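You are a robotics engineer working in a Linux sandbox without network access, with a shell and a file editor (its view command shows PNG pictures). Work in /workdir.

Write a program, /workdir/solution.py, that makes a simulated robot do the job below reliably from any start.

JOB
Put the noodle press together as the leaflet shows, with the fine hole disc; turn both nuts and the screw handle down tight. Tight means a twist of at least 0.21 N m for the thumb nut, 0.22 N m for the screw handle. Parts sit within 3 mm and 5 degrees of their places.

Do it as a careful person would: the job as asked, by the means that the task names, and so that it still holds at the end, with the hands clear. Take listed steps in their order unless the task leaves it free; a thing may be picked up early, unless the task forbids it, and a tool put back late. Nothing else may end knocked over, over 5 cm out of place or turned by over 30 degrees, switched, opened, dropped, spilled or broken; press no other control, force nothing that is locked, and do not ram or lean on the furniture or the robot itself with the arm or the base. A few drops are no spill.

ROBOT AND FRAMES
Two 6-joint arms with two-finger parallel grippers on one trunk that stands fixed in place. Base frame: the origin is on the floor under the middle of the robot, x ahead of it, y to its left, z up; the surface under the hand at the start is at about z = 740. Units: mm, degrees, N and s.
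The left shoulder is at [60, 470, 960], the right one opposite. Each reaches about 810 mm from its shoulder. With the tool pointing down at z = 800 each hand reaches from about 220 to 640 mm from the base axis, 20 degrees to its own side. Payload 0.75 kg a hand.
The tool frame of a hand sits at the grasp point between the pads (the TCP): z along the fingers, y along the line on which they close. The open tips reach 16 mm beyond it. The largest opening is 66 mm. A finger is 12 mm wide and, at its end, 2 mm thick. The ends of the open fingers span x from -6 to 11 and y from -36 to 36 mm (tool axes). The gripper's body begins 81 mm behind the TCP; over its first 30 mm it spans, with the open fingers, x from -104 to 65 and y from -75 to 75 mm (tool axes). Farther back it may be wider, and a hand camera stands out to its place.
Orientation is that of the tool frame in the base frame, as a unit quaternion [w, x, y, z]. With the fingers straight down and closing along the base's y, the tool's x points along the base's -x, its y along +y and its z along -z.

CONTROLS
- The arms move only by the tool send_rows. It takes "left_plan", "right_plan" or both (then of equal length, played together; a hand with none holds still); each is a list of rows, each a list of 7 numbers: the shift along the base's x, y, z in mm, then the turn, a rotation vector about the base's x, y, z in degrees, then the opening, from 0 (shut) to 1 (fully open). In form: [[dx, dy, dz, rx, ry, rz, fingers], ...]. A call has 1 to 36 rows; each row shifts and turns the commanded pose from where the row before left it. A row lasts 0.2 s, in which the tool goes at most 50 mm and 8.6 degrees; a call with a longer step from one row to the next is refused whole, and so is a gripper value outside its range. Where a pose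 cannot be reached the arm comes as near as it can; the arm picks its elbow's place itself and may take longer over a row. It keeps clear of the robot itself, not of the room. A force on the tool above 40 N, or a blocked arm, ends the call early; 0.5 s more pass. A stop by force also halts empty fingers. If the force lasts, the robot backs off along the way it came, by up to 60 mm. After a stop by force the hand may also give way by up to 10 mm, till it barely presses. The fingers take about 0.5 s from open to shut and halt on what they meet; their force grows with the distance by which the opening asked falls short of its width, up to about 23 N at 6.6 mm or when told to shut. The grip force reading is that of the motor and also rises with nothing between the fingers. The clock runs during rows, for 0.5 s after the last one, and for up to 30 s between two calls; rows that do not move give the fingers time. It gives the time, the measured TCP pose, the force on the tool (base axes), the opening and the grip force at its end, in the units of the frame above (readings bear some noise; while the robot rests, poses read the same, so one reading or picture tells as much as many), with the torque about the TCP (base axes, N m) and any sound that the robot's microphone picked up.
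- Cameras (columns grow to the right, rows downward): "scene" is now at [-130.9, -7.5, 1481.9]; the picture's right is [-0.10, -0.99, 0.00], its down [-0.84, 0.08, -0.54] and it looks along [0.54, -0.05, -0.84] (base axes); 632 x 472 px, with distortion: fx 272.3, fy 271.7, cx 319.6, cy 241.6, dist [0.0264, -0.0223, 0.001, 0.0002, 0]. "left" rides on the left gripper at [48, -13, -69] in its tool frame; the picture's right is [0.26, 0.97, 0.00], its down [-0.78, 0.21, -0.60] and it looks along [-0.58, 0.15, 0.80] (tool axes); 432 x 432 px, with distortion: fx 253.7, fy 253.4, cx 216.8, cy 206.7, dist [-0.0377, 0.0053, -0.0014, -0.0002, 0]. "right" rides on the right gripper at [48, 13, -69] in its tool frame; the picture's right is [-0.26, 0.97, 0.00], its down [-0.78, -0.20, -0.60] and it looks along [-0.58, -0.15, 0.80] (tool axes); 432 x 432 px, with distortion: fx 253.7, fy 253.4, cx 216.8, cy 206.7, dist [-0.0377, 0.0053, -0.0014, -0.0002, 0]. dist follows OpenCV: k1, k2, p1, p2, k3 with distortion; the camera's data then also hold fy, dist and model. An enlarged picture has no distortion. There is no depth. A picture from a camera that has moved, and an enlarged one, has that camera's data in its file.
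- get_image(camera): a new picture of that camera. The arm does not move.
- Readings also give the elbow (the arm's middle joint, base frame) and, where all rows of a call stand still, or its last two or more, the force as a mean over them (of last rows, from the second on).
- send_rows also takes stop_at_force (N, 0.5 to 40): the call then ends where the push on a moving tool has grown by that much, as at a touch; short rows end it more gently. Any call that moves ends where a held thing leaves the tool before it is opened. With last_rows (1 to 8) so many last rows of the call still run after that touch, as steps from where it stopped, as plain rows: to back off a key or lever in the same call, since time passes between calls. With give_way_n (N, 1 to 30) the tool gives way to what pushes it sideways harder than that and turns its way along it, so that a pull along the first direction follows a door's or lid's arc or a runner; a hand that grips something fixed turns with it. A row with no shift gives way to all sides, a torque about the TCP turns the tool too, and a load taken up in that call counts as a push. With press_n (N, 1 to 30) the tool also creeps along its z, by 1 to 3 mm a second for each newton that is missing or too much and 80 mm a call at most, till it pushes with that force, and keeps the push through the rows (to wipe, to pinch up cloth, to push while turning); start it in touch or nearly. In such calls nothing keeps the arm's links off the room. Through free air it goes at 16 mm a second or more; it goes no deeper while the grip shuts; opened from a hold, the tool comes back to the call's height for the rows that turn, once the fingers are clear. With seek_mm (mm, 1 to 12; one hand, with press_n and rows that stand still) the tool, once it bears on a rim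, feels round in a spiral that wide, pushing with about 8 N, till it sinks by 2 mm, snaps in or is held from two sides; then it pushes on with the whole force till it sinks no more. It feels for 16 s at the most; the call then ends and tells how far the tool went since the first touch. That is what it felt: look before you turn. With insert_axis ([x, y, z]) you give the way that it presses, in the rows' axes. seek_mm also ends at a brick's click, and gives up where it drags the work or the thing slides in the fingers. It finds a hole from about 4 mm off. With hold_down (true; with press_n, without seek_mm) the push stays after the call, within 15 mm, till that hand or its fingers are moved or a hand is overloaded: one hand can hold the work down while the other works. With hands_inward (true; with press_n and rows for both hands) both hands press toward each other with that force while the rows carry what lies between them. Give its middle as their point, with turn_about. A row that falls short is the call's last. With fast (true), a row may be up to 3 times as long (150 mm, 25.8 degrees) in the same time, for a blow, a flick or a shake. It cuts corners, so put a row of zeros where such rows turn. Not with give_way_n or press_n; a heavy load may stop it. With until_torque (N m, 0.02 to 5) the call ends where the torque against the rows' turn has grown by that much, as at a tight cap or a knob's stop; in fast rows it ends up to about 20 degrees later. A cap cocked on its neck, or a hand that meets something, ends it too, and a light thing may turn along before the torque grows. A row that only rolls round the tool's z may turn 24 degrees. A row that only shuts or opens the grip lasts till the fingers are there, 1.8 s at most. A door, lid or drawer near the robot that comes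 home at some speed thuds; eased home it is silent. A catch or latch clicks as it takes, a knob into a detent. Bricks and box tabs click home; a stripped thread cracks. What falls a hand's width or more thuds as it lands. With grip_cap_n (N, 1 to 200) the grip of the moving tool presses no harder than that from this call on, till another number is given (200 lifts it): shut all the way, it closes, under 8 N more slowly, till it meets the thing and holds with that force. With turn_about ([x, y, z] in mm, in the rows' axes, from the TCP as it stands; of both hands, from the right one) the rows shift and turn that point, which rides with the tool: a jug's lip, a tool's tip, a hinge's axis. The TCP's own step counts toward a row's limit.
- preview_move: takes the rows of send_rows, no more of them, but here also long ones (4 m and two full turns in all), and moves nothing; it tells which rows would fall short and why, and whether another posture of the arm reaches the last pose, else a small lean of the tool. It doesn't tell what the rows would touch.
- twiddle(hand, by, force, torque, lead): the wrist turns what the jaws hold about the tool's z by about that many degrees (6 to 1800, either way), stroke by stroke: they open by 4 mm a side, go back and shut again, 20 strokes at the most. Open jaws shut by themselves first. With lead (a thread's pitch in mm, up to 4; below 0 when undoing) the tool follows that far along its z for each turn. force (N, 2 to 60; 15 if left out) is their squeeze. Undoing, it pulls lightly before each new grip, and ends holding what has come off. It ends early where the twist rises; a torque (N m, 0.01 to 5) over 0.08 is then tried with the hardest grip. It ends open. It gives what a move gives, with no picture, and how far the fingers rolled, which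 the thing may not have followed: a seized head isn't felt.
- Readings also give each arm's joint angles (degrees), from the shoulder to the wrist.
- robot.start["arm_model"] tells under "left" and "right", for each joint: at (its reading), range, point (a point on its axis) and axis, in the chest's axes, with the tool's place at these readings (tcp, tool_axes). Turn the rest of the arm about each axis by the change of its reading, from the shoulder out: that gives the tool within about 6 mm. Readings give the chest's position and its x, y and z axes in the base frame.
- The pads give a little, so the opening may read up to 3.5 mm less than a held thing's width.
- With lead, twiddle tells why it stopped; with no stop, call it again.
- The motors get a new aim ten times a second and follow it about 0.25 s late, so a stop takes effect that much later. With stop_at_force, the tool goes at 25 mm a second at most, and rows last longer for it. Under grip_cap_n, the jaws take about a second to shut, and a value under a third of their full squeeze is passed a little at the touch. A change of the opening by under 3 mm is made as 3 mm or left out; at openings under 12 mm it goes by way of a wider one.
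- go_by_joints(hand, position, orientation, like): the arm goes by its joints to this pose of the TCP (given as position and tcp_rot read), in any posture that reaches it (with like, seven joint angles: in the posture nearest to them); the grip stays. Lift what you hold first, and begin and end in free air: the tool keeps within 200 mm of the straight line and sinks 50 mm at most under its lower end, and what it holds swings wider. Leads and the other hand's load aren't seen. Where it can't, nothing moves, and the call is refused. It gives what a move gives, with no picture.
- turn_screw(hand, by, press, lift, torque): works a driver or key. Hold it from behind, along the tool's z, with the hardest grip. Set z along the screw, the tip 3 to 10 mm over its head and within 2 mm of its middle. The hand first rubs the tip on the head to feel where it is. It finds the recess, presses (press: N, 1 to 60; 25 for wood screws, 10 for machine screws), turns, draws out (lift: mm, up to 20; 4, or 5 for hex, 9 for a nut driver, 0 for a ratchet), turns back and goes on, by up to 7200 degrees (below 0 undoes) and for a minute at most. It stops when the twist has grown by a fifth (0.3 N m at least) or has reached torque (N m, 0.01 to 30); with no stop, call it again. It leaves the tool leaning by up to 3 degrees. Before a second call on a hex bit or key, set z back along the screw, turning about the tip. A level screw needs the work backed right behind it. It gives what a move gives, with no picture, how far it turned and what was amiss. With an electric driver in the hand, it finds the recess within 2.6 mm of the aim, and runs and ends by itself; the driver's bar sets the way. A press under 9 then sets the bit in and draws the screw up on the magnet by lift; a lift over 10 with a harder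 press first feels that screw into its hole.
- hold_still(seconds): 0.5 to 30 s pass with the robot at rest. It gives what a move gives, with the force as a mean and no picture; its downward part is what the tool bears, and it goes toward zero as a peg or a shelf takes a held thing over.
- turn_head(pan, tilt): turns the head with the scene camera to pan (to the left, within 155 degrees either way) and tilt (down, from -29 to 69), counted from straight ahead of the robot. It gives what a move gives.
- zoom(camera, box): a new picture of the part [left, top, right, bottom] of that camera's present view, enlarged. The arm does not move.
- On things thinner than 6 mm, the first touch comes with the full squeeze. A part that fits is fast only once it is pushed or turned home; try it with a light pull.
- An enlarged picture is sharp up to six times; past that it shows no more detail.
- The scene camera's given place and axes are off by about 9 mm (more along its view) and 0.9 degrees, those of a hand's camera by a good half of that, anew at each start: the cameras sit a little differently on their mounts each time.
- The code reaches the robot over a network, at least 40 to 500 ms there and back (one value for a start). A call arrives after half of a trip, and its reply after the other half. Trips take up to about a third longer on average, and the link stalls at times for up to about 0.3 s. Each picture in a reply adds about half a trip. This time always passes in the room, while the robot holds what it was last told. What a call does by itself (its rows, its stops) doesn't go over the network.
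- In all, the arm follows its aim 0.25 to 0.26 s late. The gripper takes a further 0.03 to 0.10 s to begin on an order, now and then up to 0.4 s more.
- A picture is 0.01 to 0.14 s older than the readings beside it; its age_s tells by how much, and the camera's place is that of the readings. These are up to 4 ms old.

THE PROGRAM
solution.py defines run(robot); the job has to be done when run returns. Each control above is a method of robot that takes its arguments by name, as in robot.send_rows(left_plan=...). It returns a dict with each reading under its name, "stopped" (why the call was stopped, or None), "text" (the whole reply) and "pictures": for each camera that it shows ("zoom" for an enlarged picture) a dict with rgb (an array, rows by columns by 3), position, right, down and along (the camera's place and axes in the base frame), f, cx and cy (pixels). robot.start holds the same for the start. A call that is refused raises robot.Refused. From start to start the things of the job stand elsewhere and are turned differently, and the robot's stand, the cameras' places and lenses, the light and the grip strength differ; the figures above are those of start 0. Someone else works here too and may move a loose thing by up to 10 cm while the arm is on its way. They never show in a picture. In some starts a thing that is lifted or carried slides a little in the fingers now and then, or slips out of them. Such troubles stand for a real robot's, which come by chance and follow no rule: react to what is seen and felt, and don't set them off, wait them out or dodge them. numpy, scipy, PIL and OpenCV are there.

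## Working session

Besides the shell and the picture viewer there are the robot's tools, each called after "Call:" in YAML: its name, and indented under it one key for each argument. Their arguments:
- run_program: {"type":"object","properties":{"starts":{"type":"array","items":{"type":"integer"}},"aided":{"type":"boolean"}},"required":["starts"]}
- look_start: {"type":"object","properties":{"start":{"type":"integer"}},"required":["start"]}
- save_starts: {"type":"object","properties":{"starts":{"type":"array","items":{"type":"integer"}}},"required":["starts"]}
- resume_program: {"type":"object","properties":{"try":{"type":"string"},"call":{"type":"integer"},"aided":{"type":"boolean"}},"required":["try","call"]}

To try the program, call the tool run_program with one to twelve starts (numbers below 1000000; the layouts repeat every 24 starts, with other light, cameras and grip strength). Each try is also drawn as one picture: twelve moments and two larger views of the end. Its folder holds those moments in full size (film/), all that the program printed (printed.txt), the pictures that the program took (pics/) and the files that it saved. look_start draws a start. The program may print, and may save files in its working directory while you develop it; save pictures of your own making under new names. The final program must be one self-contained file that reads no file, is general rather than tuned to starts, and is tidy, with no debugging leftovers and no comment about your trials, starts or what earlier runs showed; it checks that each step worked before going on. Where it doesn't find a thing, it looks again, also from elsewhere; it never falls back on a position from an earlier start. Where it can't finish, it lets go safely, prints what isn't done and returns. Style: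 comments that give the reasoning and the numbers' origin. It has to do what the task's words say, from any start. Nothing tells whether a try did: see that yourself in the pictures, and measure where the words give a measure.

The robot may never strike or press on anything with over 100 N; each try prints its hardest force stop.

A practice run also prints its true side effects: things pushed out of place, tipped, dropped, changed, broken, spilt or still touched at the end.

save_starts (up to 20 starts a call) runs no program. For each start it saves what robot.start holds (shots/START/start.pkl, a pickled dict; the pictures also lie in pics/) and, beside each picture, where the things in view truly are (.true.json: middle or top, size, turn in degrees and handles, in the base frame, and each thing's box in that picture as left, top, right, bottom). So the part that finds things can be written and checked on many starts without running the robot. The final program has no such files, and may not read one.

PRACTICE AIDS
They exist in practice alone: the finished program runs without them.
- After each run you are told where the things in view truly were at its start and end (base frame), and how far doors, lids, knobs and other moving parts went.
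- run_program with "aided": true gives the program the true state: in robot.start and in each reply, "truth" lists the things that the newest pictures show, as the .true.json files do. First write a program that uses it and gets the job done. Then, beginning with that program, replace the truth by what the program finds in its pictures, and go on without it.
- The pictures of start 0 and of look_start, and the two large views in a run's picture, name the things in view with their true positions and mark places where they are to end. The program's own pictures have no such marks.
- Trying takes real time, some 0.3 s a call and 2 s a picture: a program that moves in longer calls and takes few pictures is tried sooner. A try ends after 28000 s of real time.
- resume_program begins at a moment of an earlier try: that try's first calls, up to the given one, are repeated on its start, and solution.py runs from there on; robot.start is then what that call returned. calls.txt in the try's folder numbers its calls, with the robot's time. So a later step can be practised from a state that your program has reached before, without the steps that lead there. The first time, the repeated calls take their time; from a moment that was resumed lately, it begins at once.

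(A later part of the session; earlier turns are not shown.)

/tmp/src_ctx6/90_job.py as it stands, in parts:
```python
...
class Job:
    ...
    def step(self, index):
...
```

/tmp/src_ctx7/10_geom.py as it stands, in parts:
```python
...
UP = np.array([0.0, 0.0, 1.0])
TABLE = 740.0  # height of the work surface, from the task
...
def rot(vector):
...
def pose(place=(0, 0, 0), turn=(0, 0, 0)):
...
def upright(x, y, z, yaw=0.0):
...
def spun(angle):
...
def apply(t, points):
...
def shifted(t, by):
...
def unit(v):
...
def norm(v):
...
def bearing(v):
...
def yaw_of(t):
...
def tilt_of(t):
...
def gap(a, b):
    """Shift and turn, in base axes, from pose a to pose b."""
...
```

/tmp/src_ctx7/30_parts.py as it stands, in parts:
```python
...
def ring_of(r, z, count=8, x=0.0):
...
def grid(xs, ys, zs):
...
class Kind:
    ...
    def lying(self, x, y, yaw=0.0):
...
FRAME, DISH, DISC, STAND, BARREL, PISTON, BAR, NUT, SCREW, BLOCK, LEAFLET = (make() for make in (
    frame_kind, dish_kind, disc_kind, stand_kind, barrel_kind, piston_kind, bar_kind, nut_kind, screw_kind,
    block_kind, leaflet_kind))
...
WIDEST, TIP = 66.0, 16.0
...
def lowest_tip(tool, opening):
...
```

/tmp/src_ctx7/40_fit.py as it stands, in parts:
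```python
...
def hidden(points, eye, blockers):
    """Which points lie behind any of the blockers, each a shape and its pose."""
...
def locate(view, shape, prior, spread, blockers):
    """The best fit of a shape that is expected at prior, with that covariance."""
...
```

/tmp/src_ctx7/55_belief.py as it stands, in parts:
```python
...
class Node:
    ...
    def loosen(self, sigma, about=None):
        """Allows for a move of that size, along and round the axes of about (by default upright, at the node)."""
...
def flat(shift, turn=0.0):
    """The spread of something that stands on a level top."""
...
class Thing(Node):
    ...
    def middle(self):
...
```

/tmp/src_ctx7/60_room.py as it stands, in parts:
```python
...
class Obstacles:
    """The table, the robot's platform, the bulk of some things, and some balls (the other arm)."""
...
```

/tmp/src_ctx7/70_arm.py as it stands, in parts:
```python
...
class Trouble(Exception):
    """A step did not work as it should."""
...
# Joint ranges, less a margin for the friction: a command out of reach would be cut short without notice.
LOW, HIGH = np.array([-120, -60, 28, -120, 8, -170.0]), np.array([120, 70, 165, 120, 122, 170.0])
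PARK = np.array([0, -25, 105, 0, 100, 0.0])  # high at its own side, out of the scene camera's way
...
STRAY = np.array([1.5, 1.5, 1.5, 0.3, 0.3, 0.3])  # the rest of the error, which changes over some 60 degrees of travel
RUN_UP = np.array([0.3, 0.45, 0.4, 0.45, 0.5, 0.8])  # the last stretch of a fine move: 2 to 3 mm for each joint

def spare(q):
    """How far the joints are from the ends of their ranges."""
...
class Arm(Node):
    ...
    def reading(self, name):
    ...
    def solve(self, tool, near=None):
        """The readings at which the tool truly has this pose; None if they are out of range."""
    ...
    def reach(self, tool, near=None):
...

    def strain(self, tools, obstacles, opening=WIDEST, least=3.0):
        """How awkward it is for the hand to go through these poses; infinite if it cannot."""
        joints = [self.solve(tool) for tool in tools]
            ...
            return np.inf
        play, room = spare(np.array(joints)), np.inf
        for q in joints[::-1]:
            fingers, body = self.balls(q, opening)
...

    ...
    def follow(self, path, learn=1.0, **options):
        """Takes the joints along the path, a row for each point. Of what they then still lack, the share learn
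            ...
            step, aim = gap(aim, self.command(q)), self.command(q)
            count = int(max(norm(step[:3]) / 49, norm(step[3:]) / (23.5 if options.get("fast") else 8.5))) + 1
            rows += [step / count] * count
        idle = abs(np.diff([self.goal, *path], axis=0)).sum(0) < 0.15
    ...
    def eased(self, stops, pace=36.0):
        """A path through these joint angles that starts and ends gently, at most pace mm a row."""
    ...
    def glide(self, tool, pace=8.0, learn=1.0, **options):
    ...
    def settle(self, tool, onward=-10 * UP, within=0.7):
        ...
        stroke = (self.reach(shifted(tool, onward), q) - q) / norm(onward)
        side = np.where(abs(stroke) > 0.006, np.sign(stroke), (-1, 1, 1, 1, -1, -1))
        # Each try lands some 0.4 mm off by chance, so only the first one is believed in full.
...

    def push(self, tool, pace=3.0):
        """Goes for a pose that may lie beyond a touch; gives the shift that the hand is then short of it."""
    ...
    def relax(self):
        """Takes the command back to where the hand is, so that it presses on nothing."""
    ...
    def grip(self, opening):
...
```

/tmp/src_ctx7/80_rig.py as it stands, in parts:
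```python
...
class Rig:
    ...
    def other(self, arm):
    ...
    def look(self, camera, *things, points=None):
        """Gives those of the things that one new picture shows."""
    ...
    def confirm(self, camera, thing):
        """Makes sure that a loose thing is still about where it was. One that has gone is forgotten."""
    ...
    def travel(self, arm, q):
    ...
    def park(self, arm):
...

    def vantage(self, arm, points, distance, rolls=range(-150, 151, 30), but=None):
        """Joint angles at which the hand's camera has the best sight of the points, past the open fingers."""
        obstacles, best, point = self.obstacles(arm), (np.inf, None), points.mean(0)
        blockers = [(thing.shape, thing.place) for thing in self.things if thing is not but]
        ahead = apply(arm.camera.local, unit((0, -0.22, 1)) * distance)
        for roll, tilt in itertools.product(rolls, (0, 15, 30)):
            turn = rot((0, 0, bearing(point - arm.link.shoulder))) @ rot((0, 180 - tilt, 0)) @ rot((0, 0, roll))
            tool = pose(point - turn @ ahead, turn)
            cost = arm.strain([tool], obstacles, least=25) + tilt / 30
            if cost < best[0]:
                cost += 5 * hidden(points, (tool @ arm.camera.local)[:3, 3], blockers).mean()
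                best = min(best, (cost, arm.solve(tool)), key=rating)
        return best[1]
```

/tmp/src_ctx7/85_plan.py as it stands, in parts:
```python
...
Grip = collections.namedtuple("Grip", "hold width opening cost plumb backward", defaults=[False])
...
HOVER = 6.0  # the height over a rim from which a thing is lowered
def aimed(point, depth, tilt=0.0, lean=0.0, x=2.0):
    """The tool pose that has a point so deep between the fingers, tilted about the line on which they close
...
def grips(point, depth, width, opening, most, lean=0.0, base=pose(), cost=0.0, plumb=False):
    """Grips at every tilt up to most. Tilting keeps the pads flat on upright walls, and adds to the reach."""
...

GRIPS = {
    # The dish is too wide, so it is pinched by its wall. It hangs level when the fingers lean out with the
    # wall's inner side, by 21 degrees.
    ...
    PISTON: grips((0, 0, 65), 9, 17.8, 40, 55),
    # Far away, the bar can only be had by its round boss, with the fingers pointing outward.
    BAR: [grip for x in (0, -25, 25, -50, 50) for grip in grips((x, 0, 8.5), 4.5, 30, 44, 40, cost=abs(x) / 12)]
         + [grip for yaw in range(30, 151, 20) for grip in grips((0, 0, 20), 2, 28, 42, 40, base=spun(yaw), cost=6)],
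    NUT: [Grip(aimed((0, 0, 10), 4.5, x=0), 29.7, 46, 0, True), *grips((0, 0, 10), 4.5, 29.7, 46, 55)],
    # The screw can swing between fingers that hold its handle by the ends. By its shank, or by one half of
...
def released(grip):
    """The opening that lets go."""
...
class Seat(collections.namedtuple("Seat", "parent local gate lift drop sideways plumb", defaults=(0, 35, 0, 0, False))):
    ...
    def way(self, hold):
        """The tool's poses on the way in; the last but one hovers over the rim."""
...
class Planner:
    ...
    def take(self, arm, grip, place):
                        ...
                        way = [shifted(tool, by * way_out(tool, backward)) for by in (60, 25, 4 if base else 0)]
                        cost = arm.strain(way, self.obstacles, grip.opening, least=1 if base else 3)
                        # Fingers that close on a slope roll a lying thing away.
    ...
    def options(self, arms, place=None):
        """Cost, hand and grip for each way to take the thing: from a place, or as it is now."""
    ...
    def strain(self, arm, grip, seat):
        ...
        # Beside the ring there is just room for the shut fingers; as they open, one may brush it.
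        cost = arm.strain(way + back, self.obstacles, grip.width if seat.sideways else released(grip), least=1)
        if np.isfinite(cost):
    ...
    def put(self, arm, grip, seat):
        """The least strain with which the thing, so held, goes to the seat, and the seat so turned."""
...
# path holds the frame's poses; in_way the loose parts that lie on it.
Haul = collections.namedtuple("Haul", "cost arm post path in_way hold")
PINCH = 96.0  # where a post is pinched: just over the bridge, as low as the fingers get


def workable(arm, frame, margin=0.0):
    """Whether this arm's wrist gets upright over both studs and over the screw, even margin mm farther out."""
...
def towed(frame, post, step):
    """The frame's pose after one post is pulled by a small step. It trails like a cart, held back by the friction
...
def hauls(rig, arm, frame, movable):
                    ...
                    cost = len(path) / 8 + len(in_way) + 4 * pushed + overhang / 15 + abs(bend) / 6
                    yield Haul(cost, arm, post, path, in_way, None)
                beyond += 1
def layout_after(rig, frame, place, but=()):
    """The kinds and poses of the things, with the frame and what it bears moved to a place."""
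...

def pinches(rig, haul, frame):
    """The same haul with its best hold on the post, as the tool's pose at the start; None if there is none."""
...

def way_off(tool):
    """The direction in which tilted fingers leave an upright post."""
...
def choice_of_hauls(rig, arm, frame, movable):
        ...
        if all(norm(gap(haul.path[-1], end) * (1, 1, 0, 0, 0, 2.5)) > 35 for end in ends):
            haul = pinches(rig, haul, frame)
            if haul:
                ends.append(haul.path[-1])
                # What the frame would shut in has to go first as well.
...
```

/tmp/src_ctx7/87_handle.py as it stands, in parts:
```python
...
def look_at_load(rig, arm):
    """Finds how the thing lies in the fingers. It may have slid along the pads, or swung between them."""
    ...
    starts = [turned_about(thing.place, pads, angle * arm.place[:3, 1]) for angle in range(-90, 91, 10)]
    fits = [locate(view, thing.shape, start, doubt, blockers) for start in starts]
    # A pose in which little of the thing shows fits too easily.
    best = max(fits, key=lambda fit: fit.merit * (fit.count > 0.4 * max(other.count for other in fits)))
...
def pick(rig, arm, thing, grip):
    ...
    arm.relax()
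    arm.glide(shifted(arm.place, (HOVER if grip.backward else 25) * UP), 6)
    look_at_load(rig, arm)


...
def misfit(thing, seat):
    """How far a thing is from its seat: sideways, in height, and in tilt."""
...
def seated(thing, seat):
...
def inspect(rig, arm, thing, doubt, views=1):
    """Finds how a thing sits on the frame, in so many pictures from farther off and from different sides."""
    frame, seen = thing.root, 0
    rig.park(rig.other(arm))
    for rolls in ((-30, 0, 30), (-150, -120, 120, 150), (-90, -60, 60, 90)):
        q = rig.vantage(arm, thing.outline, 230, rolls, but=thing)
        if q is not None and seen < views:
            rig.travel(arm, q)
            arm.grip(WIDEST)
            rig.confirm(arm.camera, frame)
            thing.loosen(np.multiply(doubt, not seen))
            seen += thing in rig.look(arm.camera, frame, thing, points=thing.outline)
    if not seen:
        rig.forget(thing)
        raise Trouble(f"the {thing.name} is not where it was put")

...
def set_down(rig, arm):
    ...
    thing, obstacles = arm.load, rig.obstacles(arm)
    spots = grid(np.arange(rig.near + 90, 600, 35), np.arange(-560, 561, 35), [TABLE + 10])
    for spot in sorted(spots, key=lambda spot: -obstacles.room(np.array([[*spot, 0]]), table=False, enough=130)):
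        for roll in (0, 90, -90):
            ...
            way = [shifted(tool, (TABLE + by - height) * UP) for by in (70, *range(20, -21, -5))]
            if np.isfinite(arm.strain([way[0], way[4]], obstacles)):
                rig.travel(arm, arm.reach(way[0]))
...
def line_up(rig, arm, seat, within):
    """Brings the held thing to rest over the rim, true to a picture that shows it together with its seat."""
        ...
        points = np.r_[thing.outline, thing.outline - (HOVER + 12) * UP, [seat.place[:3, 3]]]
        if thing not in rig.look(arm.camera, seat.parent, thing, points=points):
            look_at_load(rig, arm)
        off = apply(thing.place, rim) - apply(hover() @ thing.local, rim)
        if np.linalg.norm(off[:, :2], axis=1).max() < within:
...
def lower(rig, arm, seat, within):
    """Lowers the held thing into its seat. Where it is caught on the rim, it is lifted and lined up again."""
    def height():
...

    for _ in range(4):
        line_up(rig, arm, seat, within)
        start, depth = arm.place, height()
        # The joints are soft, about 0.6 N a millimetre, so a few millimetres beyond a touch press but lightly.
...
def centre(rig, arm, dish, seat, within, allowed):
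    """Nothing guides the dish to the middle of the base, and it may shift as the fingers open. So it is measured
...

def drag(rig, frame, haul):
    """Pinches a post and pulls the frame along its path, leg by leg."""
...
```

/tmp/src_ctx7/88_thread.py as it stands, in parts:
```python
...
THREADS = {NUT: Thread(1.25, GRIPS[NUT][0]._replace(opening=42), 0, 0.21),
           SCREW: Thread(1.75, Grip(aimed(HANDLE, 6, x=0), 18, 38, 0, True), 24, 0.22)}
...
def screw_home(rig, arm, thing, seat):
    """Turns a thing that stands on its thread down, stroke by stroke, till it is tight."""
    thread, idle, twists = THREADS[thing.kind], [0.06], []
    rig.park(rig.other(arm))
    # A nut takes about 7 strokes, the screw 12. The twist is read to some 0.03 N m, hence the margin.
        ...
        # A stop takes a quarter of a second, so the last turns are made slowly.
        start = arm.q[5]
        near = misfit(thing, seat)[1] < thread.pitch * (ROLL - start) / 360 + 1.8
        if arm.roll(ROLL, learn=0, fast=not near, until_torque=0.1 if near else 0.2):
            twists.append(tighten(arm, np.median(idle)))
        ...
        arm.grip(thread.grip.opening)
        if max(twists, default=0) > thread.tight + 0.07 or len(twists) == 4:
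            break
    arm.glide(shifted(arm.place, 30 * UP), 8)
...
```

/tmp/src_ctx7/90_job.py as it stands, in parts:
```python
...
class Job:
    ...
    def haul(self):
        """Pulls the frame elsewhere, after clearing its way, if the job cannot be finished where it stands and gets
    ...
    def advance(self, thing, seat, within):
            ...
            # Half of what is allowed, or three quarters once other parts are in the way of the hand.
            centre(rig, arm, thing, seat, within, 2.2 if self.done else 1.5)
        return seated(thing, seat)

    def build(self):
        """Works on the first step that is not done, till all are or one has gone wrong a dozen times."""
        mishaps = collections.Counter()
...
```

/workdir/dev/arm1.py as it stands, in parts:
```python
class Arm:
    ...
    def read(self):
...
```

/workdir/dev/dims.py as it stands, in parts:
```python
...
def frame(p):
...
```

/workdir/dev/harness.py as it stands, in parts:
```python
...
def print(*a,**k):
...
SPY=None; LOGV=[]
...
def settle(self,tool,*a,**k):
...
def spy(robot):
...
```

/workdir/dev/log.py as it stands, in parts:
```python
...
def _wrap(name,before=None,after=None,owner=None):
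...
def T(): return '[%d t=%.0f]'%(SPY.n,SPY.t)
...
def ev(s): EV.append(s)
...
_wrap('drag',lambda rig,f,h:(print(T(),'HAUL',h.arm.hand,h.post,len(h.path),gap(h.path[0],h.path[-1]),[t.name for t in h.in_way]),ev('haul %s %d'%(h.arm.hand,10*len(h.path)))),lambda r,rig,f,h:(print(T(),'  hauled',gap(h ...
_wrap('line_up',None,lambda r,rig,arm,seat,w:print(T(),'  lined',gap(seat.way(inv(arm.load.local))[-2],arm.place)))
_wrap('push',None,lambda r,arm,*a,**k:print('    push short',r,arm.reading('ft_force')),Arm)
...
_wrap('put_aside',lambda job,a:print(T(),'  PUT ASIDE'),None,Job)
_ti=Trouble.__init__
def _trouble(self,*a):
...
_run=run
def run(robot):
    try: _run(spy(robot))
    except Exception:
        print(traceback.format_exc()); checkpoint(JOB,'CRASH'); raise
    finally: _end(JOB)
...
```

```bash
cd /workdir; grep -n "does not go in" runs/034_start*/log.txt; n=$(grep -n "does not go in" runs/034_start6/log.txt | head -1 | cut -d: -f1); sed -n "$((n-75)),$((n+45))p" runs/034_start6/log.txt | cut -c1-170
```

```text
runs/034_start6/log.txt:444:[672 t=987] TROUBLE the second nut does not go in
runs/034_start6/log.txt:445:Trying again, as the second nut does not go in.
runs/034_start6/log.txt:878:haul right 100; !113 the dish is not where it was; dish@1.7; dish@0.9; [dish]; disc@0.4; [disc]; [barrel]; [piston]; [bar]; 0.07; 0.34; [first nut]; lay second nut; !672 the second nut does not go in; 0.27; 0.32; [second nut]; 0.34; [screw]; !1022 the dish is not where it was put; backout; !1080 the dish is not where it was put; backout; !1102 there is no free way for the right hand; backout; !1161 the dish is not where it was put; backout; !1212 the dish is not where it was put; backout; !1260 the dish is not where it was put; backout; !1325 the dish is not where it was put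; backout; !1386 the dish is not where it was put; backout; !1437 the dish is not where it was put; backout; !1486 the dish is not where it was put; backout; !1548 the dish is not where it was put; !1548 the dish is not where it was put
    [551] right sees frame   ok sc 0.83 n 52 sur 0.7 d [-1.6 -0.2 -0.5 -0.   0.3 -0. ] err [ 4.5  2.7 -0.1] tilt 0.1/0
    [551] right sees first nut ok sc 0.68 n 172 sur 0.4 d [ 0.1 -0.1 -0.3 -0.4 -0.2  0.3] err [4.7 2.1 1.1] tilt 0.6/0
[551 t=821] ADVANCED first nut True [ 0.4 -0.7  0.7]
    [573] scene sees frame   ok sc 0.77 n 472 sur 0.6 d [ 1.6 -0.4 -1.3 -0.   0.   0.2] err [ 4.8  2.8 -0.1] tilt 0.1/0
    [573] scene sees screw   ok sc 0.74 n 155 sur 0.0 d [ 0.3 -0.3 -0.5  0.  -0.   0. ] err [ 5.6  2.2 -0.5] tilt 93.0/93
    [573] scene sees block   ok sc 0.82 n 183 sur 0.1 d [-0.4  0.4  0.7  0.   0.  -0. ]
    [573] scene sees disc    ok sc 0.96 n 72 sur 0.0 d [ 0.3  0.  -0.5  0.  -0.   0.1] err [-106.   269.   -62.6] tilt 0.1/0
    [573] scene sees second nut ok sc 0.91 n 28 sur 0.0 d [ 0.1 -0.  -0.1  0.   0.   0. ] err [3.8 4.3 1.8] tilt 0.0/0
== checkpoint 573 second nut t=832 cpu=102
[573 t=832] PICK second nut right from [ 646.8 -280.7  740. ] tilt 10 w 29.7 back False
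    [576] right sees second nut ok sc 0.57 n 172 sur 0.3 d [ 0.7  0.  -0.6 -0.1  0.1  2. ] err [4.2 4.3 1.8] tilt 0.1/0
    [578] right sees second nut ok sc 0.56 n 172 sur 0.2 d [ 0.  -0.3 -0.2 -0.1  0.1 -0.8] err [4.2 4.2 1.7] tilt 0.1/0
    settle right in 5: [ 1.5  0.1  1.   0.  -0.1 -0.2]
    [584] right sees second nut ok sc 0.56 n 171 sur 0.3 d [ 0.1  0.2  0.3 -0.   0.1  0.4] err [4.3 4.3 1.8] tilt 0.2/0
    settle right in 2: [-0.2  0.4  0.6 -0.1  0.   0.4]
    [587] right sees second nut ok sc 0.55 n 171 sur 0.3 d [-0.3 -0.3 -0.1 -0.   0.1 -0. ] err [4.1 4.1 1.8] tilt 0.2/0
    [592] right sees second nut ok sc 0.63 n 142 sur 1.0 d [ 1.4 -0.5 -0.6 -0.3 -0.4 -0.1] err [4.9 4.5 1.3] tilt 0.5/1
[592 t=876]   picked 28.1 19.5 in hand [-2.7 -0.1 -1.4  0.5 -0.4  0. ]
[592 t=876] LAY second nut [ 525.7 -455.   740. ]
    [594] right sees second nut ok sc 0.67 n 142 sur 0.0 d [ 0.1  0.  -0.1  0.1 -0.1  0. ] err [6.  3.3 0.6] tilt 0.5/1
    push short [-0.9  0.6 -3.1] [-9.4, -1.4, 4.7]
[596 t=884]   let go second nut None tilt 0.4 tool None
    [600] right sees second nut ok sc 0.67 n 172 sur 0.6 d [ 2.4 -0.2 -0.7 -0.   0.   0. ] err [5.3 3.1 1.8] tilt 0.0/0
[600 t=889] ADVANCED second nut False [ 217.5 -203.8    0.1]
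    [621] scene sees frame   ok sc 0.80 n 471 sur 0.3 d [ 1.1 -0.4 -1.1 -0.   0.   0.1] err [ 4.7  2.7 -0.1] tilt 0.1/0
    [621] scene sees screw   ok sc 0.74 n 154 sur 0.1 d [ 0.3 -0.3 -0.6  0.  -0.   0. ] err [ 5.3  2.1 -0.5] tilt 93.0/93
    [621] scene sees block   ok sc 0.83 n 183 sur 0.1 d [-0.5  0.5  0.8  0.   0.   0. ]
    [621] scene sees disc    ok sc 0.94 n 72 sur 0.0 d [ 0.2 -0.  -0.4  0.  -0.   0.1] err [-106.2  269.   -62.6] tilt 0.1/0
    [621] scene sees second nut ok sc 0.90 n 53 sur 0.1 d [-0.4 -0.4 -0.3  0.   0.  -0. ] err [5.  2.9 1.8] tilt 0.0/0
== checkpoint 621 second nut t=894 cpu=108
[621 t=894] PICK second nut right from [ 528.  -456.1  740. ] tilt 0 w 29.7 back False
    [624] right sees second nut ok sc 0.54 n 172 sur 0.4 d [ 0.6 -0.4 -0.8 -0.1  0.1 -0. ] err [5.3 2.8 1.8] tilt 0.0/0
    [626] right sees second nut ok sc 0.49 n 172 sur 0.3 d [-0.2  0.  -0.4 -0.   0.1 -0. ] err [5.2 2.8 1.8] tilt 0.1/0
    settle right in 3: [ 0.6  0.  -0.2 -0.2  0.  -0.1]
    [630] right sees second nut ok sc 0.55 n 172 sur 0.2 d [-0.2  0.  -0.  -0.1  0.1  0. ] err [5.  2.9 1.8] tilt 0.1/0
    [635] right sees second nut ok sc 0.64 n 157 sur 0.4 d [ 0.8  0.1  0.3 -0.2 -0.1 -0. ] err [5.1 2.9 2. ] tilt 0.4/1
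[635 t=925]   picked 28.8 20.3 in hand [ 0.7  0.  -1.3  0.  -0.   0. ]
[635 t=925] BRING second nut
    [637] right sees second nut ok sc 0.61 n 155 sur 0.1 d [-0.2 -0.   0.2 -0.   0.3  0. ] err [4.  3.4 1.6] tilt 0.7/1
    [638] right sees frame   ok sc 0.98 n 162 sur 0.2 d [-0.2 -0.1 -0.4  0.1  0.  -0.1] err [ 4.6  2.6 -0.1] tilt 0.1/0
    [640] right sees frame   ok sc 0.99 n 149 sur 0.1 d [-0.2 -0.1 -0.2  0.   0.   0. ] err [ 4.5  2.6 -0.1] tilt 0.1/0
    settle right in 2: [ 0.3 -0.1  0.2 -0.2  0.  -0.1]
    [643] right sees frame   NO sc 0.00 n 0 sur 0.0 d [0. 0. 0. 0. 0. 0.] err [ 4.5  2.6 -0.1] tilt 0.1/0
    [643] right sees second nut ok sc 0.63 n 155 sur 0.1 d [ 0.   0.  -0.1  0.   0.1  0. ] err [4.  3.4 1.3] tilt 0.4/1
[643 t=938]   lined [-0.1  0.1 -0.3  0.3  0.2  0.2]
    push short [ 0.4  0.1 -4.6] [12.8, 7.6, 2.6]
    push short [ 0.3  0.1 -5.1] [9.8, 4.9, 1.6]
    push short [-0.5  1.2  1.7] [-14.1, -7.0, -5.1]
    settle right in 1: [-0.4  0.1  0.3  0.1 -0.   0.1]
    [648] right sees frame   NO sc 0.00 n 0 sur 0.0 d [0. 0. 0. 0. 0. 0.] err [ 4.5  2.6 -0.1] tilt 0.1/0
    [648] right sees second nut ok sc 0.61 n 156 sur 0.1 d [ 0.   0.  -0.1 -0.   0.1 -0. ] err [3.8 3.3 1.2] tilt 0.3/0
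    settle right in 4: [-0.1 -0.5  0.1  0.1 -0.  -0.3]
    [653] right sees frame   NO sc 0.00 n 0 sur 0.0 d [0. 0. 0. 0. 0. 0.] err [ 4.5  2.6 -0.1] tilt 0.1/0
    [653] right sees second nut ok sc 0.59 n 155 sur 0.0 d [ 0.   0.  -0.1  0.   0.1 -0. ] err [3.5 3.6 1.7] tilt 0.2/1
[653 t=954]   lined [ 0.4  0.4  0.1 -0.   0.1  0.2]
    push short [-0.3  0.1 -6.3] [12.1, 6.4, 5.3]
    push short [-0.1  0.2 -8.5] [13.3, 6.9, 6.5]
    push short [-0.2  0.4  0.6] [-14.7, -6.7, -4.6]
    settle right in 1: [-0.4  0.1  0.4 -0.   0.3 -0.1]
    [658] right sees frame   NO sc 0.00 n 0 sur 0.0 d [0. 0. 0. 0. 0. 0.] err [ 4.5  2.6 -0.1] tilt 0.1/0
    [658] right sees second nut ok sc 0.61 n 155 sur 0.0 d [-0.  -0.  -0.  -0.   0.1 -0. ] err [3.6 3.3 1.4] tilt 0.1/1
[658 t=962]   lined [ 0.4  0.  -0.2  0.  -0.2  0. ]
    push short [-0.2  0.3 -7.1] [13.1, 7.2, 5.6]
    push short [-0.2  0.3 -8.8] [12.3, 7.3, 5.9]
    push short [-0.3  0.5  0.8] [-5.3, -1.6, -1.2]
    settle right in 5: [-0.9  1.3  0.3  0.  -0.  -0.1]
    [667] right sees frame   NO sc 0.00 n 0 sur 0.0 d [0. 0. 0. 0. 0. 0.] err [ 4.5  2.6 -0.1] tilt 0.1/0
    [667] right sees second nut ok sc 0.64 n 156 sur 0.1 d [-0.1 -0.   0.1 -0.   0.2 -0. ] err [4.1 2.9 1.4] tilt 0.3/0
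    settle right in 1: [ 0.5  0.1 -0.7  0.1 -0.1 -0.1]
    [669] right sees frame   NO sc 0.00 n 0 sur 0.0 d [0. 0. 0. 0. 0. 0.] err [ 4.5  2.6 -0.1] tilt 0.1/0
    [669] right sees second nut ok sc 0.62 n 156 sur 0.0 d [ 0.1  0.  -0.1  0.   0.  -0. ] err [4.1 3.3 1.6] tilt 0.2/1
[669 t=981]   lined [-0.   0.1  0.9 -0.1  0.1  0.1]
    push short [-0.4 -0.1 -5.4] [12.5, 7.5, 3.3]
    push short [-0.1  0.1 -8. ] [12.9, 6.9, 5.6]
    push short [ 0.1 -0.   0.7] [-13.4, -6.5, -5.0]
[672 t=987] TROUBLE the second nut does not go in
Trying again, as the second nut does not go in.
    [693] scene sees frame   ok sc 0.80 n 473 sur 0.2 d [ 1.  -0.1 -1.  -0.   0.   0.1] err [ 4.7  2.7 -0.1] tilt 0.1/0
    [693] scene sees screw   ok sc 0.74 n 154 sur 0.1 d [ 0.3 -0.2 -0.6  0.  -0.   0. ] err [ 5.3  2.1 -0.5] tilt 93.0/93
    [693] scene sees block   ok sc 0.83 n 183 sur 0.1 d [-0.5  0.6  0.8  0.   0.   0. ]
    [693] scene sees disc    ok sc 0.97 n 72 sur 0.1 d [ 0.3  0.  -0.6  0.   0.  -0.2] err [-106.3  269.1  -62.6] tilt 0.1/0
== checkpoint 693 second nut t=991 cpu=113
[693 t=991] PICK second nut right from [ 286.8 -462.8 1090.8] tilt 3 w 29.7 back False
[693 t=991]   picked 28.8 19.8 in hand [0. 0. 0. 0. 0. 0.]
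[693 t=991] BRING second nut
    [695] right sees second nut ok sc 0.59 n 156 sur 0.1 d [-0.1 -0.   0.1 -0.1  0.6 -0. ] err [3.8 3.6 1.4] tilt 0.9/0
    [696] right sees frame   ok sc 0.76 n 190 sur 0.5 d [-0.3 -0.7 -0.1 -0.2 -0.1  0.1] err [ 4.4  2.7 -0.1] tilt 0.0/0
    [698] right sees frame   ok sc 0.77 n 197 sur 0.1 d [ 0.2  0.1 -0.1  0.  -0.  -0. ] err [ 4.5  2.8 -0.1] tilt 0.0/0
    settle right in 4: [ 0.1 -0.4 -0.3 -0.1  0.1  0.2]
    [703] right sees frame   NO sc 0.00 n 0 sur 0.0 d [0. 0. 0. 0. 0. 0.] err [ 4.5  2.8 -0.1] tilt 0.0/0
    [703] right sees second nut ok sc 0.63 n 156 sur 0.0 d [ 0.  -0.  -0.   0.   0.1 -0. ] err [4.4 2.9 1. ] tilt 0.1/0
[703 t=1017]   lined [ 0.5  0.2  0.4  0.   0.1 -0.2]
    push short [0.4 0.3 2.5] [3.7, 1.8, 8.3]
    push short [-0.2  0.4  1.4] [10.6, 5.6, 13.5]
[705 t=1020]   let go second nut [ 75.6  -0.6 209.6] tilt 0.1 tool [ 76.   -0.7 229.7]
[707 t=1024]   inserted
    [710] right sees frame   ok sc 0.76 n 147 sur 0.5 d [-1.3 -0.3  0.5 -0.   0.1 -0.1] err [ 4.2  2.8 -0.1] tilt 0.0/0
    [710] right sees second nut ok sc 0.72 n 171 sur 0.7 d [-0.6  0.3  1.7  0.5  0.5  0. ] err [4.  3.5 1.7] tilt 0.7/0
    settle right in 4: [-0.3 -0.2 -0.8 -0.   0.3 -0. ]
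[716 t=1039]   stroke second nut [0.2 7.  0.7] off [ 0.1 -0.3 -0.9 -0.   0.  -0. ] open 28.3 20.2
    [720] right sees frame   ok sc 0.75 n 132 sur 1.9 d [-0.9 -1.2  1.9 -0.3  0.1  0. ] err [ 4.   2.8 -0. ] tilt 0.1/0
    [720] right sees second nut ok sc 0.64 n 172 sur 1.1 d [ 0.2 -0.5 -1.1 -0.  -0.2 -0.1] err [3.9 3.4 0.9] tilt 0.5/0
    settle right in 1: [-0.1  0.   0.1 -0.2 -0.1 -0.3]
[723 t=1054]   stroke second nut [0.5 5.2 0.6] off [ 0.1 -0.3  0.8  0.  -0.1 -0.4] open 29.2 20.6
    [727] right sees frame   ok sc 0.73 n 134 sur 1.2 d [-0.7 -0.8  1.6 -0.2  0.   0. ] err [3.9 2.8 0. ] tilt 0.1/0
    [727] right sees second nut ok sc 0.69 n 170 sur 0.1 d [ 0.1 -0.  -0.3  0.   0.  -0. ] err [3.9 3.4 0.7] tilt 0.5/0
[729 t=1066]   stroke second nut [0.6 3.9 0.6] off [-0.3 -0.1 -2.1 -0.1  0.1  0.1] open 29.2 19.4
    [733] right sees frame   ok sc 0.76 n 146 sur 1.1 d [-0.7 -0.6  1.5 -0.2  0.1 -0. ] err [3.9 2.9 0.1] tilt 0.1/0
    [733] right sees second nut ok sc 0.68 n 170 sur 0.1 d [-0.  -0.1 -0.  -0.2  0.   0. ] err [3.9 3.4 0.6] tilt 0.3/0
    settle right in 1: [-0.8 -0.5  0.8 -0.1  0.4 -0.2]
[736 t=1081]   stroke second nut [0.7 2.8 0.4] off [-0.9  0.1 -1.  -0.1  0.4 -0.1] open 28.1 20.1
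    [741] right sees frame   ok sc 0.71 n 148 sur 1.0 d [-0.4 -0.7  1.2 -0.2  0.2 -0. ] err [4.  2.9 0.1] tilt 0.1/0
    [741] right sees second nut ok sc 0.74 n 172 sur 0.3 d [-0.2  0.   0.2  0.2 -0.3  0.7] err [3.8 3.5 0.6] tilt 0.4/0
[743 t=1100]   stroke second nut [0.6 1.8 0.6] off [-0.1 -0.2 -4.  -0.3  0.3  0.3] open 28.3 19.7
    [748] right sees frame   ok sc 0.77 n 153 sur 0.9 d [-0.6 -0.6  1.2 -0.2  0.2 -0. ] err [4.  2.9 0.1] tilt 0.1/0
    [748] right sees second nut ok sc 0.66 n 172 sur 0.1 d [-0.1 -0.   0.1 -0.1 -0.1 -2. ] err [3.8 3.5 0.5] tilt 0.4/0
    settle right in 2: [-0.5 -0.5  0.7  0.2 -0.6 -0.2]
[752 t=1123]   stroke second nut [0.5 0.7 0.5] off [-1.1 -0.2  2.7  0.2 -0.5 -0.2] open 29.2 20.9
    [757] right sees frame   ok sc 0.69 n 148 sur 0.4 d [-0.3 -0.6  0.9 -0.1  0.   0. ] err [4.  2.9 0.2] tilt 0.2/0
    [757] right sees second nut ok sc 0.69 n 166 sur 0.2 d [ 0.3 -0.   0.1 -0.1 -0.  -0.4] err [3.9 3.5 0.4] tilt 0.3/0
[759 t=1143]   stroke second nut [ 0.6 -0.4  0.5] off [-0.5 -0.3  0.4  0.1 -0.4 -0.1] open 29.2 19.9
```

```bash
cd /workdir; python3 - <<'E'
import json,re,glob
for d in sorted(glob.glob('runs/034_start*')):
    R={}
    for l in open(d+'/readings.txt'):
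        r=json.loads(l); R[r[0]]=r
    for l in open(d+'/log.txt'):
        m=re.match(r'\[(\d+) t=\d+\] HAUL',l)
        if m:
            print(d,l.strip()[:110]); n=int(m[1]); o=[]
            for k in sorted(R):
                if n<k<n+70 and R[k][8]<20: o.append('%.1f/%.0f'%(R[k][8],(R[k][6][0]**2+R[k][6][1]**2)**.5))
                elif o and k>n: break
            print('   ',' '.join(o))
E
```

```text
runs/034_start0 [72 t=129] HAUL right -75.0 19 [-145.9  -32.8    0.    -0.    -0.   -46.8] ['first nut']
    13.7/9 13.7/21 13.7/19 11.5/18 11.5/18 10.8/19 10.4/20 10.4/18 10.1/15 9.7/16 9.7/16 9.7/5 9.7/5 9.7/7
runs/034_start1 [86 t=164] HAUL right -75.0 23 [ -67.4 -149.7    0.     0.     0.    69.8] ['piston']
    13.8/11 13.8/22 13.8/23 13.8/22 13.8/22 13.8/23 13.8/21 13.8/21 13.8/20 13.9/19 0.0/0 0.0/1
runs/034_start1 [135 t=218] HAUL right -75.0 6 [  2.2 -37.2   0.    0.    0.   16.8] []
    13.8/15 13.8/19 13.9/17 13.8/17 13.8/12
runs/034_start2 [98 t=172] HAUL right 75.0 39 [-106.9 -213.     0.     0.    -0.  -109.9] ['piston', 'screw']
    13.4/16 13.4/26 13.7/24 14.0/15 13.7/21 0.0/3 0.0/3
runs/034_start2 [185 t=307] HAUL right -75.0 37 [-104.4 -161.5    0.     0.     0.    64.8] []
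    13.7/13 13.7/21 13.7/25 13.7/8
runs/034_start2 [216 t=370] HAUL right -75.0 36 [ -99.9 -160.4    0.     0.     0.    65.3] []
    13.7/8 13.7/17 13.7/21 13.7/4
runs/034_start2 [247 t=433] HAUL right -75.0 35 [ -94.7 -159.3    0.    -0.     0.    65.7] []
    13.4/11 13.7/20 13.7/23 13.7/2
runs/034_start2 [280 t=501] HAUL right -75.0 32 [-109.4 -139.     0.    -0.     0.    64.4] []
    13.7/16 13.7/20 13.7/21 13.7/26 13.7/14
runs/034_start3 [85 t=169] HAUL left 75.0 16 [  5.5 149.8   0.   -0.   -0.    2.1] ['barrel']
    13.7/14 13.7/24 13.7/21 11.3/19 10.9/20 10.6/19 10.4/18 10.2/19 10.1/18 10.1/17 10.1/6 9.9/5 9.9/8
runs/034_start5 [54 t=67] HAUL left 75.0 10 [22.8 45.5  0.   0.  -0.  37.1] []
    13.6/8 13.9/16 13.6/9 13.9/17 13.9/19 13.9/15 13.6/9 13.6/4 13.6/2 13.6/7
runs/034_start6 [64 t=77] HAUL right -75.0 10 [-36.3 -43.4   0.   -0.    0.   34.8] []
    13.8/9 13.8/18 13.3/17 11.7/18 11.5/19 11.5/19 11.5/4
runs/034_start9 [97 t=171] HAUL left -75.0 21 [-31.1 188.3   0.    0.   -0.  -26.9] ['dish']
    13.7/8 13.4/24 13.7/20 13.7/18 11.5/20 11.3/18 10.8/17 10.3/17 9.8/17 9.6/19 9.1/15 8.9/6
```

```bash
cd /workdir; cat > /tmp/e1.py <<'E'
exec(open('dev/sub.py').read())
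# ---- A, B: arm
sub('src/70_arm.py',
'np.array([-120, -60, 28, -120, 8, -170.0])','np.array([-120, -60, 36, -120, 8, -170.0])',
'RUN_UP = np.array([0.3, 0.45, 0.4, 0.45, 0.5, 0.8])  # the last stretch of a fine move: 2 to 3 mm for each joint',
'RUN_UP = np.array([0.45, 0.68, 0.6, 0.68, 0.75, 1.2])  # the last stretch of a fine move: 3 to 5 mm for each joint',
'''    def strain(self, tools, obstacles, opening=WIDEST, least=3.0):
        """How awkward it is for the hand to go through these poses; infinite if it cannot."""''',
'''    def strain(self, tools, obstacles, opening=WIDEST, least=3.0, load=None):
        """How awkward it is for the hand to go through these poses, with a load of that kind; infinite if it cannot."""''',
'''        play, room = spare(np.array(joints)), np.inf
''','''        # The bar weighs 6 N, nearly the payload, so the elbow stays more bent under it.
        play, room = spare(np.array(joints) - (0, 0, 10 * (load is BAR), 0, 0, 0)), np.inf
''',
'''            count = int(max(norm(step[:3]) / 49, norm(step[3:]) / (23.5 if options.get("fast") else 8.5))) + 1
''','''            # The force is reckoned from the joints' torques. The straighter the arm, the more of it their drag
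            # and a load make, till a brisk move is stopped as if it had met something.
            longest = np.interp(q[2] - 20 * bool(self.load), (30, 75), (8, 49))
            count = int(max(norm(step[:3]) / longest, norm(step[3:]) / (23.5 if options.get("fast") else 8.5))) + 1
''')
between('src/70_arm.py','        side = np.where(abs(stroke) > 0.006','    def push(','''        back = RUN_UP * np.where(abs(stroke) > 0.006, np.sign(stroke), (-1, 1, 1, 1, -1, -1)) + 3 * stroke
        # Slowing down keeps the joints from overshooting. The motors ignore a change of aim under some 0.4 mm or
        # degrees, so the wrist wiggles to make the last, short steps count.
        run_up = [q - share * back + (0, 0, 0, 0, 0, wiggle)
                  for share, wiggle in zip((1, 1, 0.8, 0.55, 0.33, 0.17, 0.06, 0), (1.3, 0) * 4)]
        # Each try lands about half a millimetre off by chance, so what is learnt is the mean over the tries.
        for tries in range(9):
            self.follow([*self.eased([self.goal, run_up[0]], 15)[1:], *run_up], max(1 / (tries + 1), 0.3))
            if norm(gap(self.place, tool) * (1, 1, 0.4, 0.7, 0.7, 0.4)) < within * (1 + tries / 8):
                break

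''')
# ---- F: vantage
between('src/80_rig.py','    def vantage(',None,'''    def vantage(self, arm, points, distance, rolls=range(-150, 151, 30), but=None):
        """Joint angles at which the hand's camera has the best sight of the points, past the open fingers.
        Where tall things leave no room at that distance, it looks from farther off or more from the side."""
        obstacles, best, point = self.obstacles(arm), (np.inf, None), points.mean(0)
        blockers = [(thing.shape, thing.place) for thing in self.things if thing is not but]
        for times, aside, tilt, roll in itertools.product((1, 1.3, 1.65), (0, -35, 35), (0, 15, 30, 45), rolls):
            cost = 4 * (times - 1) + abs(aside) / 50 + tilt / 30
            if cost < best[0] and (tilt or not aside):
                turn = rot((0, 0, bearing(point - arm.link.shoulder) + aside)) @ rot((0, 180 - tilt, 0)) @ rot((0, 0, roll))
                tool = pose(point - turn @ apply(arm.camera.local, unit((0, -0.22, 1)) * distance * times), turn)
                cost += arm.strain([tool], obstacles, least=25)
                if cost < best[0]:
                    cost += 5 * hidden(points, (tool @ arm.camera.local)[:3, 3], blockers).mean()
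                    best = min(best, (cost, arm.solve(tool)), key=rating)
        return best[1]
''')
# ---- C: bar grips
sub('src/85_plan.py',
'''    # Far away, the bar can only be had by its round boss, with the fingers pointing outward.
    BAR: [grip for x in (0, -25, 25, -50, 50) for grip in grips((x, 0, 8.5), 4.5, 30, 44, 40, cost=abs(x) / 12)]
         + [grip for yaw in range(30, 151, 20) for grip in grips((0, 0, 20), 2, 28, 42, 40, base=spun(yaw), cost=6)],
''','''    # The bar's weight swings it between the pads unless it is held near its middle. Far away, it can only be had
    # by its round boss, with the fingers pointing outward.
    BAR: [grip for x in (0, -10, 10, -20, 20) for grip in grips((x, 0, 8.5), 4.5, 30, 44, 50, cost=(x / 10) ** 2)]
         + [on_boss(yaw, tilt) for yaw in range(30, 151, 20) for tilt in range(-50, 51, 10)],
''',
'''GRIPS = {
''','''def on_boss(yaw, tilt):
    """A grip on the bar's boss, which is only 8 mm high: the tips' lowest corner is at its foot."""
    hold = spun(yaw) @ aimed((0, 0, 0), 2, tilt, x=3.2 + np.clip(tilt / 6, -3.3, 3.3))
    return Grip(shifted(hold, (14.7 - lowest_tip(hold, 28)) * UP), 28, 42, 6 + (tilt / 30) ** 2, False)


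GRIPS = {
''',
'cost = arm.strain(way, self.obstacles, grip.opening, least=1 if base else 3)','cost = arm.strain(way, self.obstacles, grip.opening, 1 if base else 3, self.kind)',
'grip.width if seat.sideways else released(grip), least=1)','grip.width if seat.sideways else released(grip), 1, self.kind)')
# ---- B, H, F, G
sub('src/87_handle.py',
'''    arm.glide(shifted(arm.place, (HOVER if grip.backward else 25) * UP), 6)
    look_at_load(rig, arm)
''','''    # Under a load the stretched arm sags by up to 2 cm; each move makes up for what the last one lacked.
    lifted = shifted(arm.place, (HOVER if grip.backward else 25) * UP)
    for _ in range(3):
        arm.glide(lifted, 6)
        if gap(arm.place, lifted)[2] < (4 if grip.backward else 8):
            break
    look_at_load(rig, arm)
''',
'''    fits = [locate(view, thing.shape, start, doubt, blockers) for start in starts]
''','''    starts += [shifted(thing.place, -slid * UP) for slid in (8, 16, 24)]
    fits = [locate(view, thing.shape, start, doubt, blockers) for start in starts]
''')
between('src/87_handle.py','    frame, seen = thing.root, 0','    if not seen:','''    frame, seen = thing.root, 0
    for arm, rolls in itertools.product((arm, rig.other(arm)), ((-30, 0, 30), (-150, -120, 120, 150), (-90, -60, 60, 90))):
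        if seen == views:
            break
        rig.park(rig.other(arm))
        q = rig.vantage(arm, thing.outline, 230, rolls, but=thing)
        if q is not None:
            rig.travel(arm, q)
            arm.grip(WIDEST)
            rig.confirm(arm.camera, frame)
            thing.loosen(np.multiply(doubt, not seen))
            seen += thing in rig.look(arm.camera, frame, thing, points=thing.outline)
''')
sub('src/87_handle.py',
'''    spots = grid(np.arange(rig.near + 90, 600, 35), np.arange(-560, 561, 35), [TABLE + 10])
''','''    # It may fall over, so the spots are well inside the table's edge and the scene camera's view.
    spots = grid(np.arange(rig.near + 110, 580, 35), np.arange(-420, 421, 35), [TABLE + 10])
''',
'if np.isfinite(arm.strain([way[0], way[4]], obstacles)):','if arm.strain([way[0], way[4]], obstacles, load=thing.kind) < 3:',
'''        if thing not in rig.look(arm.camera, seat.parent, thing, points=points):
            look_at_load(rig, arm)
''','''        seen = rig.look(arm.camera, seat.parent, thing, points=points)
        if thing not in seen:
            look_at_load(rig, arm)
        if seat.parent not in seen:  # a nut hides all of the frame that is near it
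            rig.confirm(arm.camera, seat.parent.root)
''',
'''    """Lowers the held thing into its seat. Where it is caught on the rim, it is lifted and lined up again."""''',
'''    """Lowers the held thing into its seat. Where it is caught on the rim, it is lifted and lined up again,
    from the third time on a little to each side in turn."""''',
'''    for _ in range(4):
        line_up(rig, arm, seat, within)
''','''    for aside in (0, 0, *ring_of(1.5 * within, 0, 5)[[0, 2, 4, 1, 3]]):
        line_up(rig, arm, seat._replace(local=shifted(seat.local, aside)), within)
''')
sub('src/90_job.py',
'''            centre(rig, arm, thing, seat, within, 2.2 if self.done else 1.5)
        return seated(thing, seat)
''','''            centre(rig, arm, thing, seat, within, 2.2 if self.done else 1.5)
        if not seated(thing, seat):
            raise Trouble(f"the {thing.name} is off its place")
        return True
''')
# ---- K
sub('src/88_thread.py',
'''    thread, idle, twists = THREADS[thing.kind], [0.06], []
''','''    thread, idle, twists, heights = THREADS[thing.kind], [0.06], [], []
''',
'''        start = arm.q[5]
        near = misfit(thing, seat)[1] < thread.pitch''','''        start = arm.q[5]
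        heights.append(misfit(thing, seat)[1])
        near = heights[-1] < thread.pitch''',
'''        if max(twists, default=0) > thread.tight + 0.07 or len(twists) == 4:
''','''        stuck = len(heights) > 8 and heights[-9] - heights[-1] < 1
        if max(twists, default=0) > thread.tight + 0.07 or len(twists) == 4 or stuck:
''')
E
python3 /tmp/e1.py; git -C /workdir status 2>/dev/null | head -1
```

```text
(no output)
```

```bash
cd /workdir; cat > /tmp/e2.py <<'E'
exec(open('dev/sub.py').read())
sub('src/85_plan.py',
'''Haul = collections.namedtuple("Haul", "cost arm post path in_way hold")
PINCH = 96.0  # where a post is pinched: just over the bridge, as low as the fingers get
''','''Haul = collections.namedtuple("Haul", "cost arm post path in_way")
PINCH, BITE = 100.0, 17.0  # a post is pinched just over the bridge, lest the frame tip, and deep between the fingers
''',
'yield Haul(cost, arm, post, path, in_way, None)','yield Haul(cost, arm, post, path, in_way)',
'''            haul = pinches(rig, haul, frame)
            if haul:
''','''            haul = haul._replace(cost=haul.cost + sum(pinch(rig, haul, frame, part)[0] for part in stretches(haul.path)))
            if np.isfinite(haul.cost):
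''')
between('src/85_plan.py','def pinches(','def way_off(','''def stretches(path):
    """A haul's path in even parts of up to 11 cm. In a longer one the pull turns too far from the hold."""
    marks = np.linspace(0, len(path) - 1, (len(path) - 2) // 11 + 2).round().astype(int)
    return [path[first:last + 1] for first, last in zip(marks, marks[1:])]


def pinch(rig, haul, frame, stretch):
    """The strain and the tool's first pose for the best hold on the post over a stretch of the haul."""
    best, poses = (np.inf, None), [stretch[k] for k in (0, len(stretch) // 2, -1)]
    posts = [apply(place, (haul.post, 0, PINCH)) for place in poses]
    pull = unit(posts[-1] - posts[0])
    scenes = [Obstacles(layout_after(rig, frame, place, haul.in_way)) for place in poses]
    for yaw, tilt in itertools.product(range(0, 360, 15), (-55, -45, 35, 45, 55)):
        tool = upright(*posts[0], yaw) @ aimed((0, 0, 0), BITE, tilt)
        # The post creeps between the pads unless it is pulled along the line on which they close. The worst is a
        # pull that draws it toward their tips.
        cost = 3 * (1 - (tool[:3, 1] @ pull) ** 2) + 6 * max(0, -tool[:3, 2] @ pull)
        for post, scene in zip(posts, scenes):
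            if cost < best[0]:
                there = shifted(tool, post - posts[0])
                cost += haul.arm.strain([shifted(there, by * way_off(tool)) for by in (45, 22, 0)], scene, 36) / 3
        best = min(best, (cost, tool), key=rating)
    return best


''')
between('src/87_handle.py','def drag(',None,'''def pull(rig, frame, haul, stretch):
    """Pinches the post and pulls the frame along one stretch, leg by leg, or till the post creeps in the fingers."""
    def post(place):
        return apply(place, (haul.post, 0, PINCH))

    def before(distance):
        return shifted(hold, post(frame.place) - post(stretch[0]) + distance * way_off(hold))

    def check(good, mishap):
        # The fingers are wedges: the deeper the post of 14 mm lies between them, the less their opening reads.
        if not (good and 6 < arm.reading("opening") < 16):
            raise Trouble(mishap)

    arm, hold = haul.arm, pinch(rig, haul, frame, stretch)[1]
    if hold is None:
        raise Trouble("the fingers do not get at the frame's post")
    arm.grip(36)
    rig.travel(arm, arm.reach(before(55)))
    rig.confirm(arm.camera, frame)
    arm.settle(before(28), -10 * way_off(hold), within=1.5)
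    rig.confirm(arm.camera, frame)
    arm.glide(before(0), 5)
    try:
        arm.grip(0)
        check(True, "the fingers missed the post")
        start, lag = shifted(arm.place, -post(frame.place)), np.zeros(3)
        for place in [*stretch[2:-1:2], *stretch[-1:] * 4]:
            was = arm.place
            # The frame takes up to 25 N, under which the soft arm trails its command by up to 10 cm.
            # Each leg allows for the last one's lag.
            lag = arm.push(shifted(start, post(place) + lag), 5) * (1, 1, 0)
            frame.local = towed(frame.place, haul.post, gap(was, arm.place)[:3] * (1, 1, 0))
            frame.loosen([3, 3, 1, 1, 1, 3])
            rig.confirm(arm.camera, frame)
            check(tilt_of(frame.place) < 6 and norm(lag) < 125, "the frame does not follow")
            crept = (apply(arm.place, (2, 0, TIP - BITE)) - post(frame.place)) @ way_off(hold)
            if not -14 < crept < 7 or norm(post(frame.place) - post(stretch[-1])) < 6:
                break
    finally:
        arm.relax()
        arm.grip(36)
        arm.glide(shifted(arm.place, 45 * way_off(hold)), 8)
        frame.put(None, FRAME.lying(*frame.place[:2, 3], yaw_of(frame.place)), flat(4, 3))
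    rig.confirm(arm.camera, frame)


def drag(rig, frame, haul):
    """Takes the frame along a haul's path, with a new hold on its post for each stretch."""
    post = (haul.post, 0, PINCH)
    track = np.array([apply(place, post) for place in haul.path])
    rig.park(rig.other(haul.arm))
    for _ in range(10):
        path = [frame.place]
        for point in track[cdist(track, [apply(frame.place, post)]).argmin() + 1:]:
            path.append(towed(path[-1], haul.post, (point - apply(path[-1], post)) * (1, 1, 0)))
        if len(path) < 2 + workable(haul.arm, frame.place, 8):
            return
        pull(rig, frame, haul, stretches(path)[0])
    raise Trouble("the frame does not follow")
''')
sub('dev/log.py',"_wrap('line_up'","""_wrap('pull',lambda rig,f,h,s:print(T(),' PULL',len(s),gap(s[0],s[-1]),'cost %.1f'%pinch(rig,h,f,s)[0]),lambda r,rig,f,h,s:(print(T(),'  pulled',gap(s[-1],f.place)),ev('pull')))
_wrap('line_up'""",
"_ti=Trouble.__init__","""def _cap(job,*a,**k):
    if SPY.t>float(os.environ.get('CAP',2900)): raise SystemError('TIME CAP')
_wrap('survey',_cap,None,Job)
_ti=Trouble.__init__""",
"""    try: _run(spy(robot))
""","""    try: _run(spy(robot))
    except SystemError: ev('TIME CAP')
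""")
sub('src/87_handle.py',"""            if not -14 < crept < 7""","""            if not -14 < crept < 7""")
E
python3 /tmp/e2.py; tools/build.sh dev/harness.py dev/log.py; python3 tools/names.py; (time python3 dev/plantest.py 0 1 2 3 4 5) > /tmp/p1.txt 2>&1 & cd /workdir; (time python3 dev/plantest.py 6 7 8 9 10 11) > /tmp/p2.txt 2>&1; wait; cat /tmp/p1.txt /tmp/p2.txt
```

```text
2878 lines
unused local count in _add
unused local low in hand_balls
unused local r in hand_balls
unused local along in eased
unused local back in settle
unused local view in look
unused local loose in hauls
unused local lane in hauls
unused local move in layout_after
unused local there in pinch
unused local pads in look_at_load
unused local blockers in look_at_load
unused local height in set_down
unused local in_doubt in survey
undefined NAMES in observe
undefined JOB in run
Still running in the background as job /tmp/bash_jobs.1000/99263f201acf (pid 8265).
```

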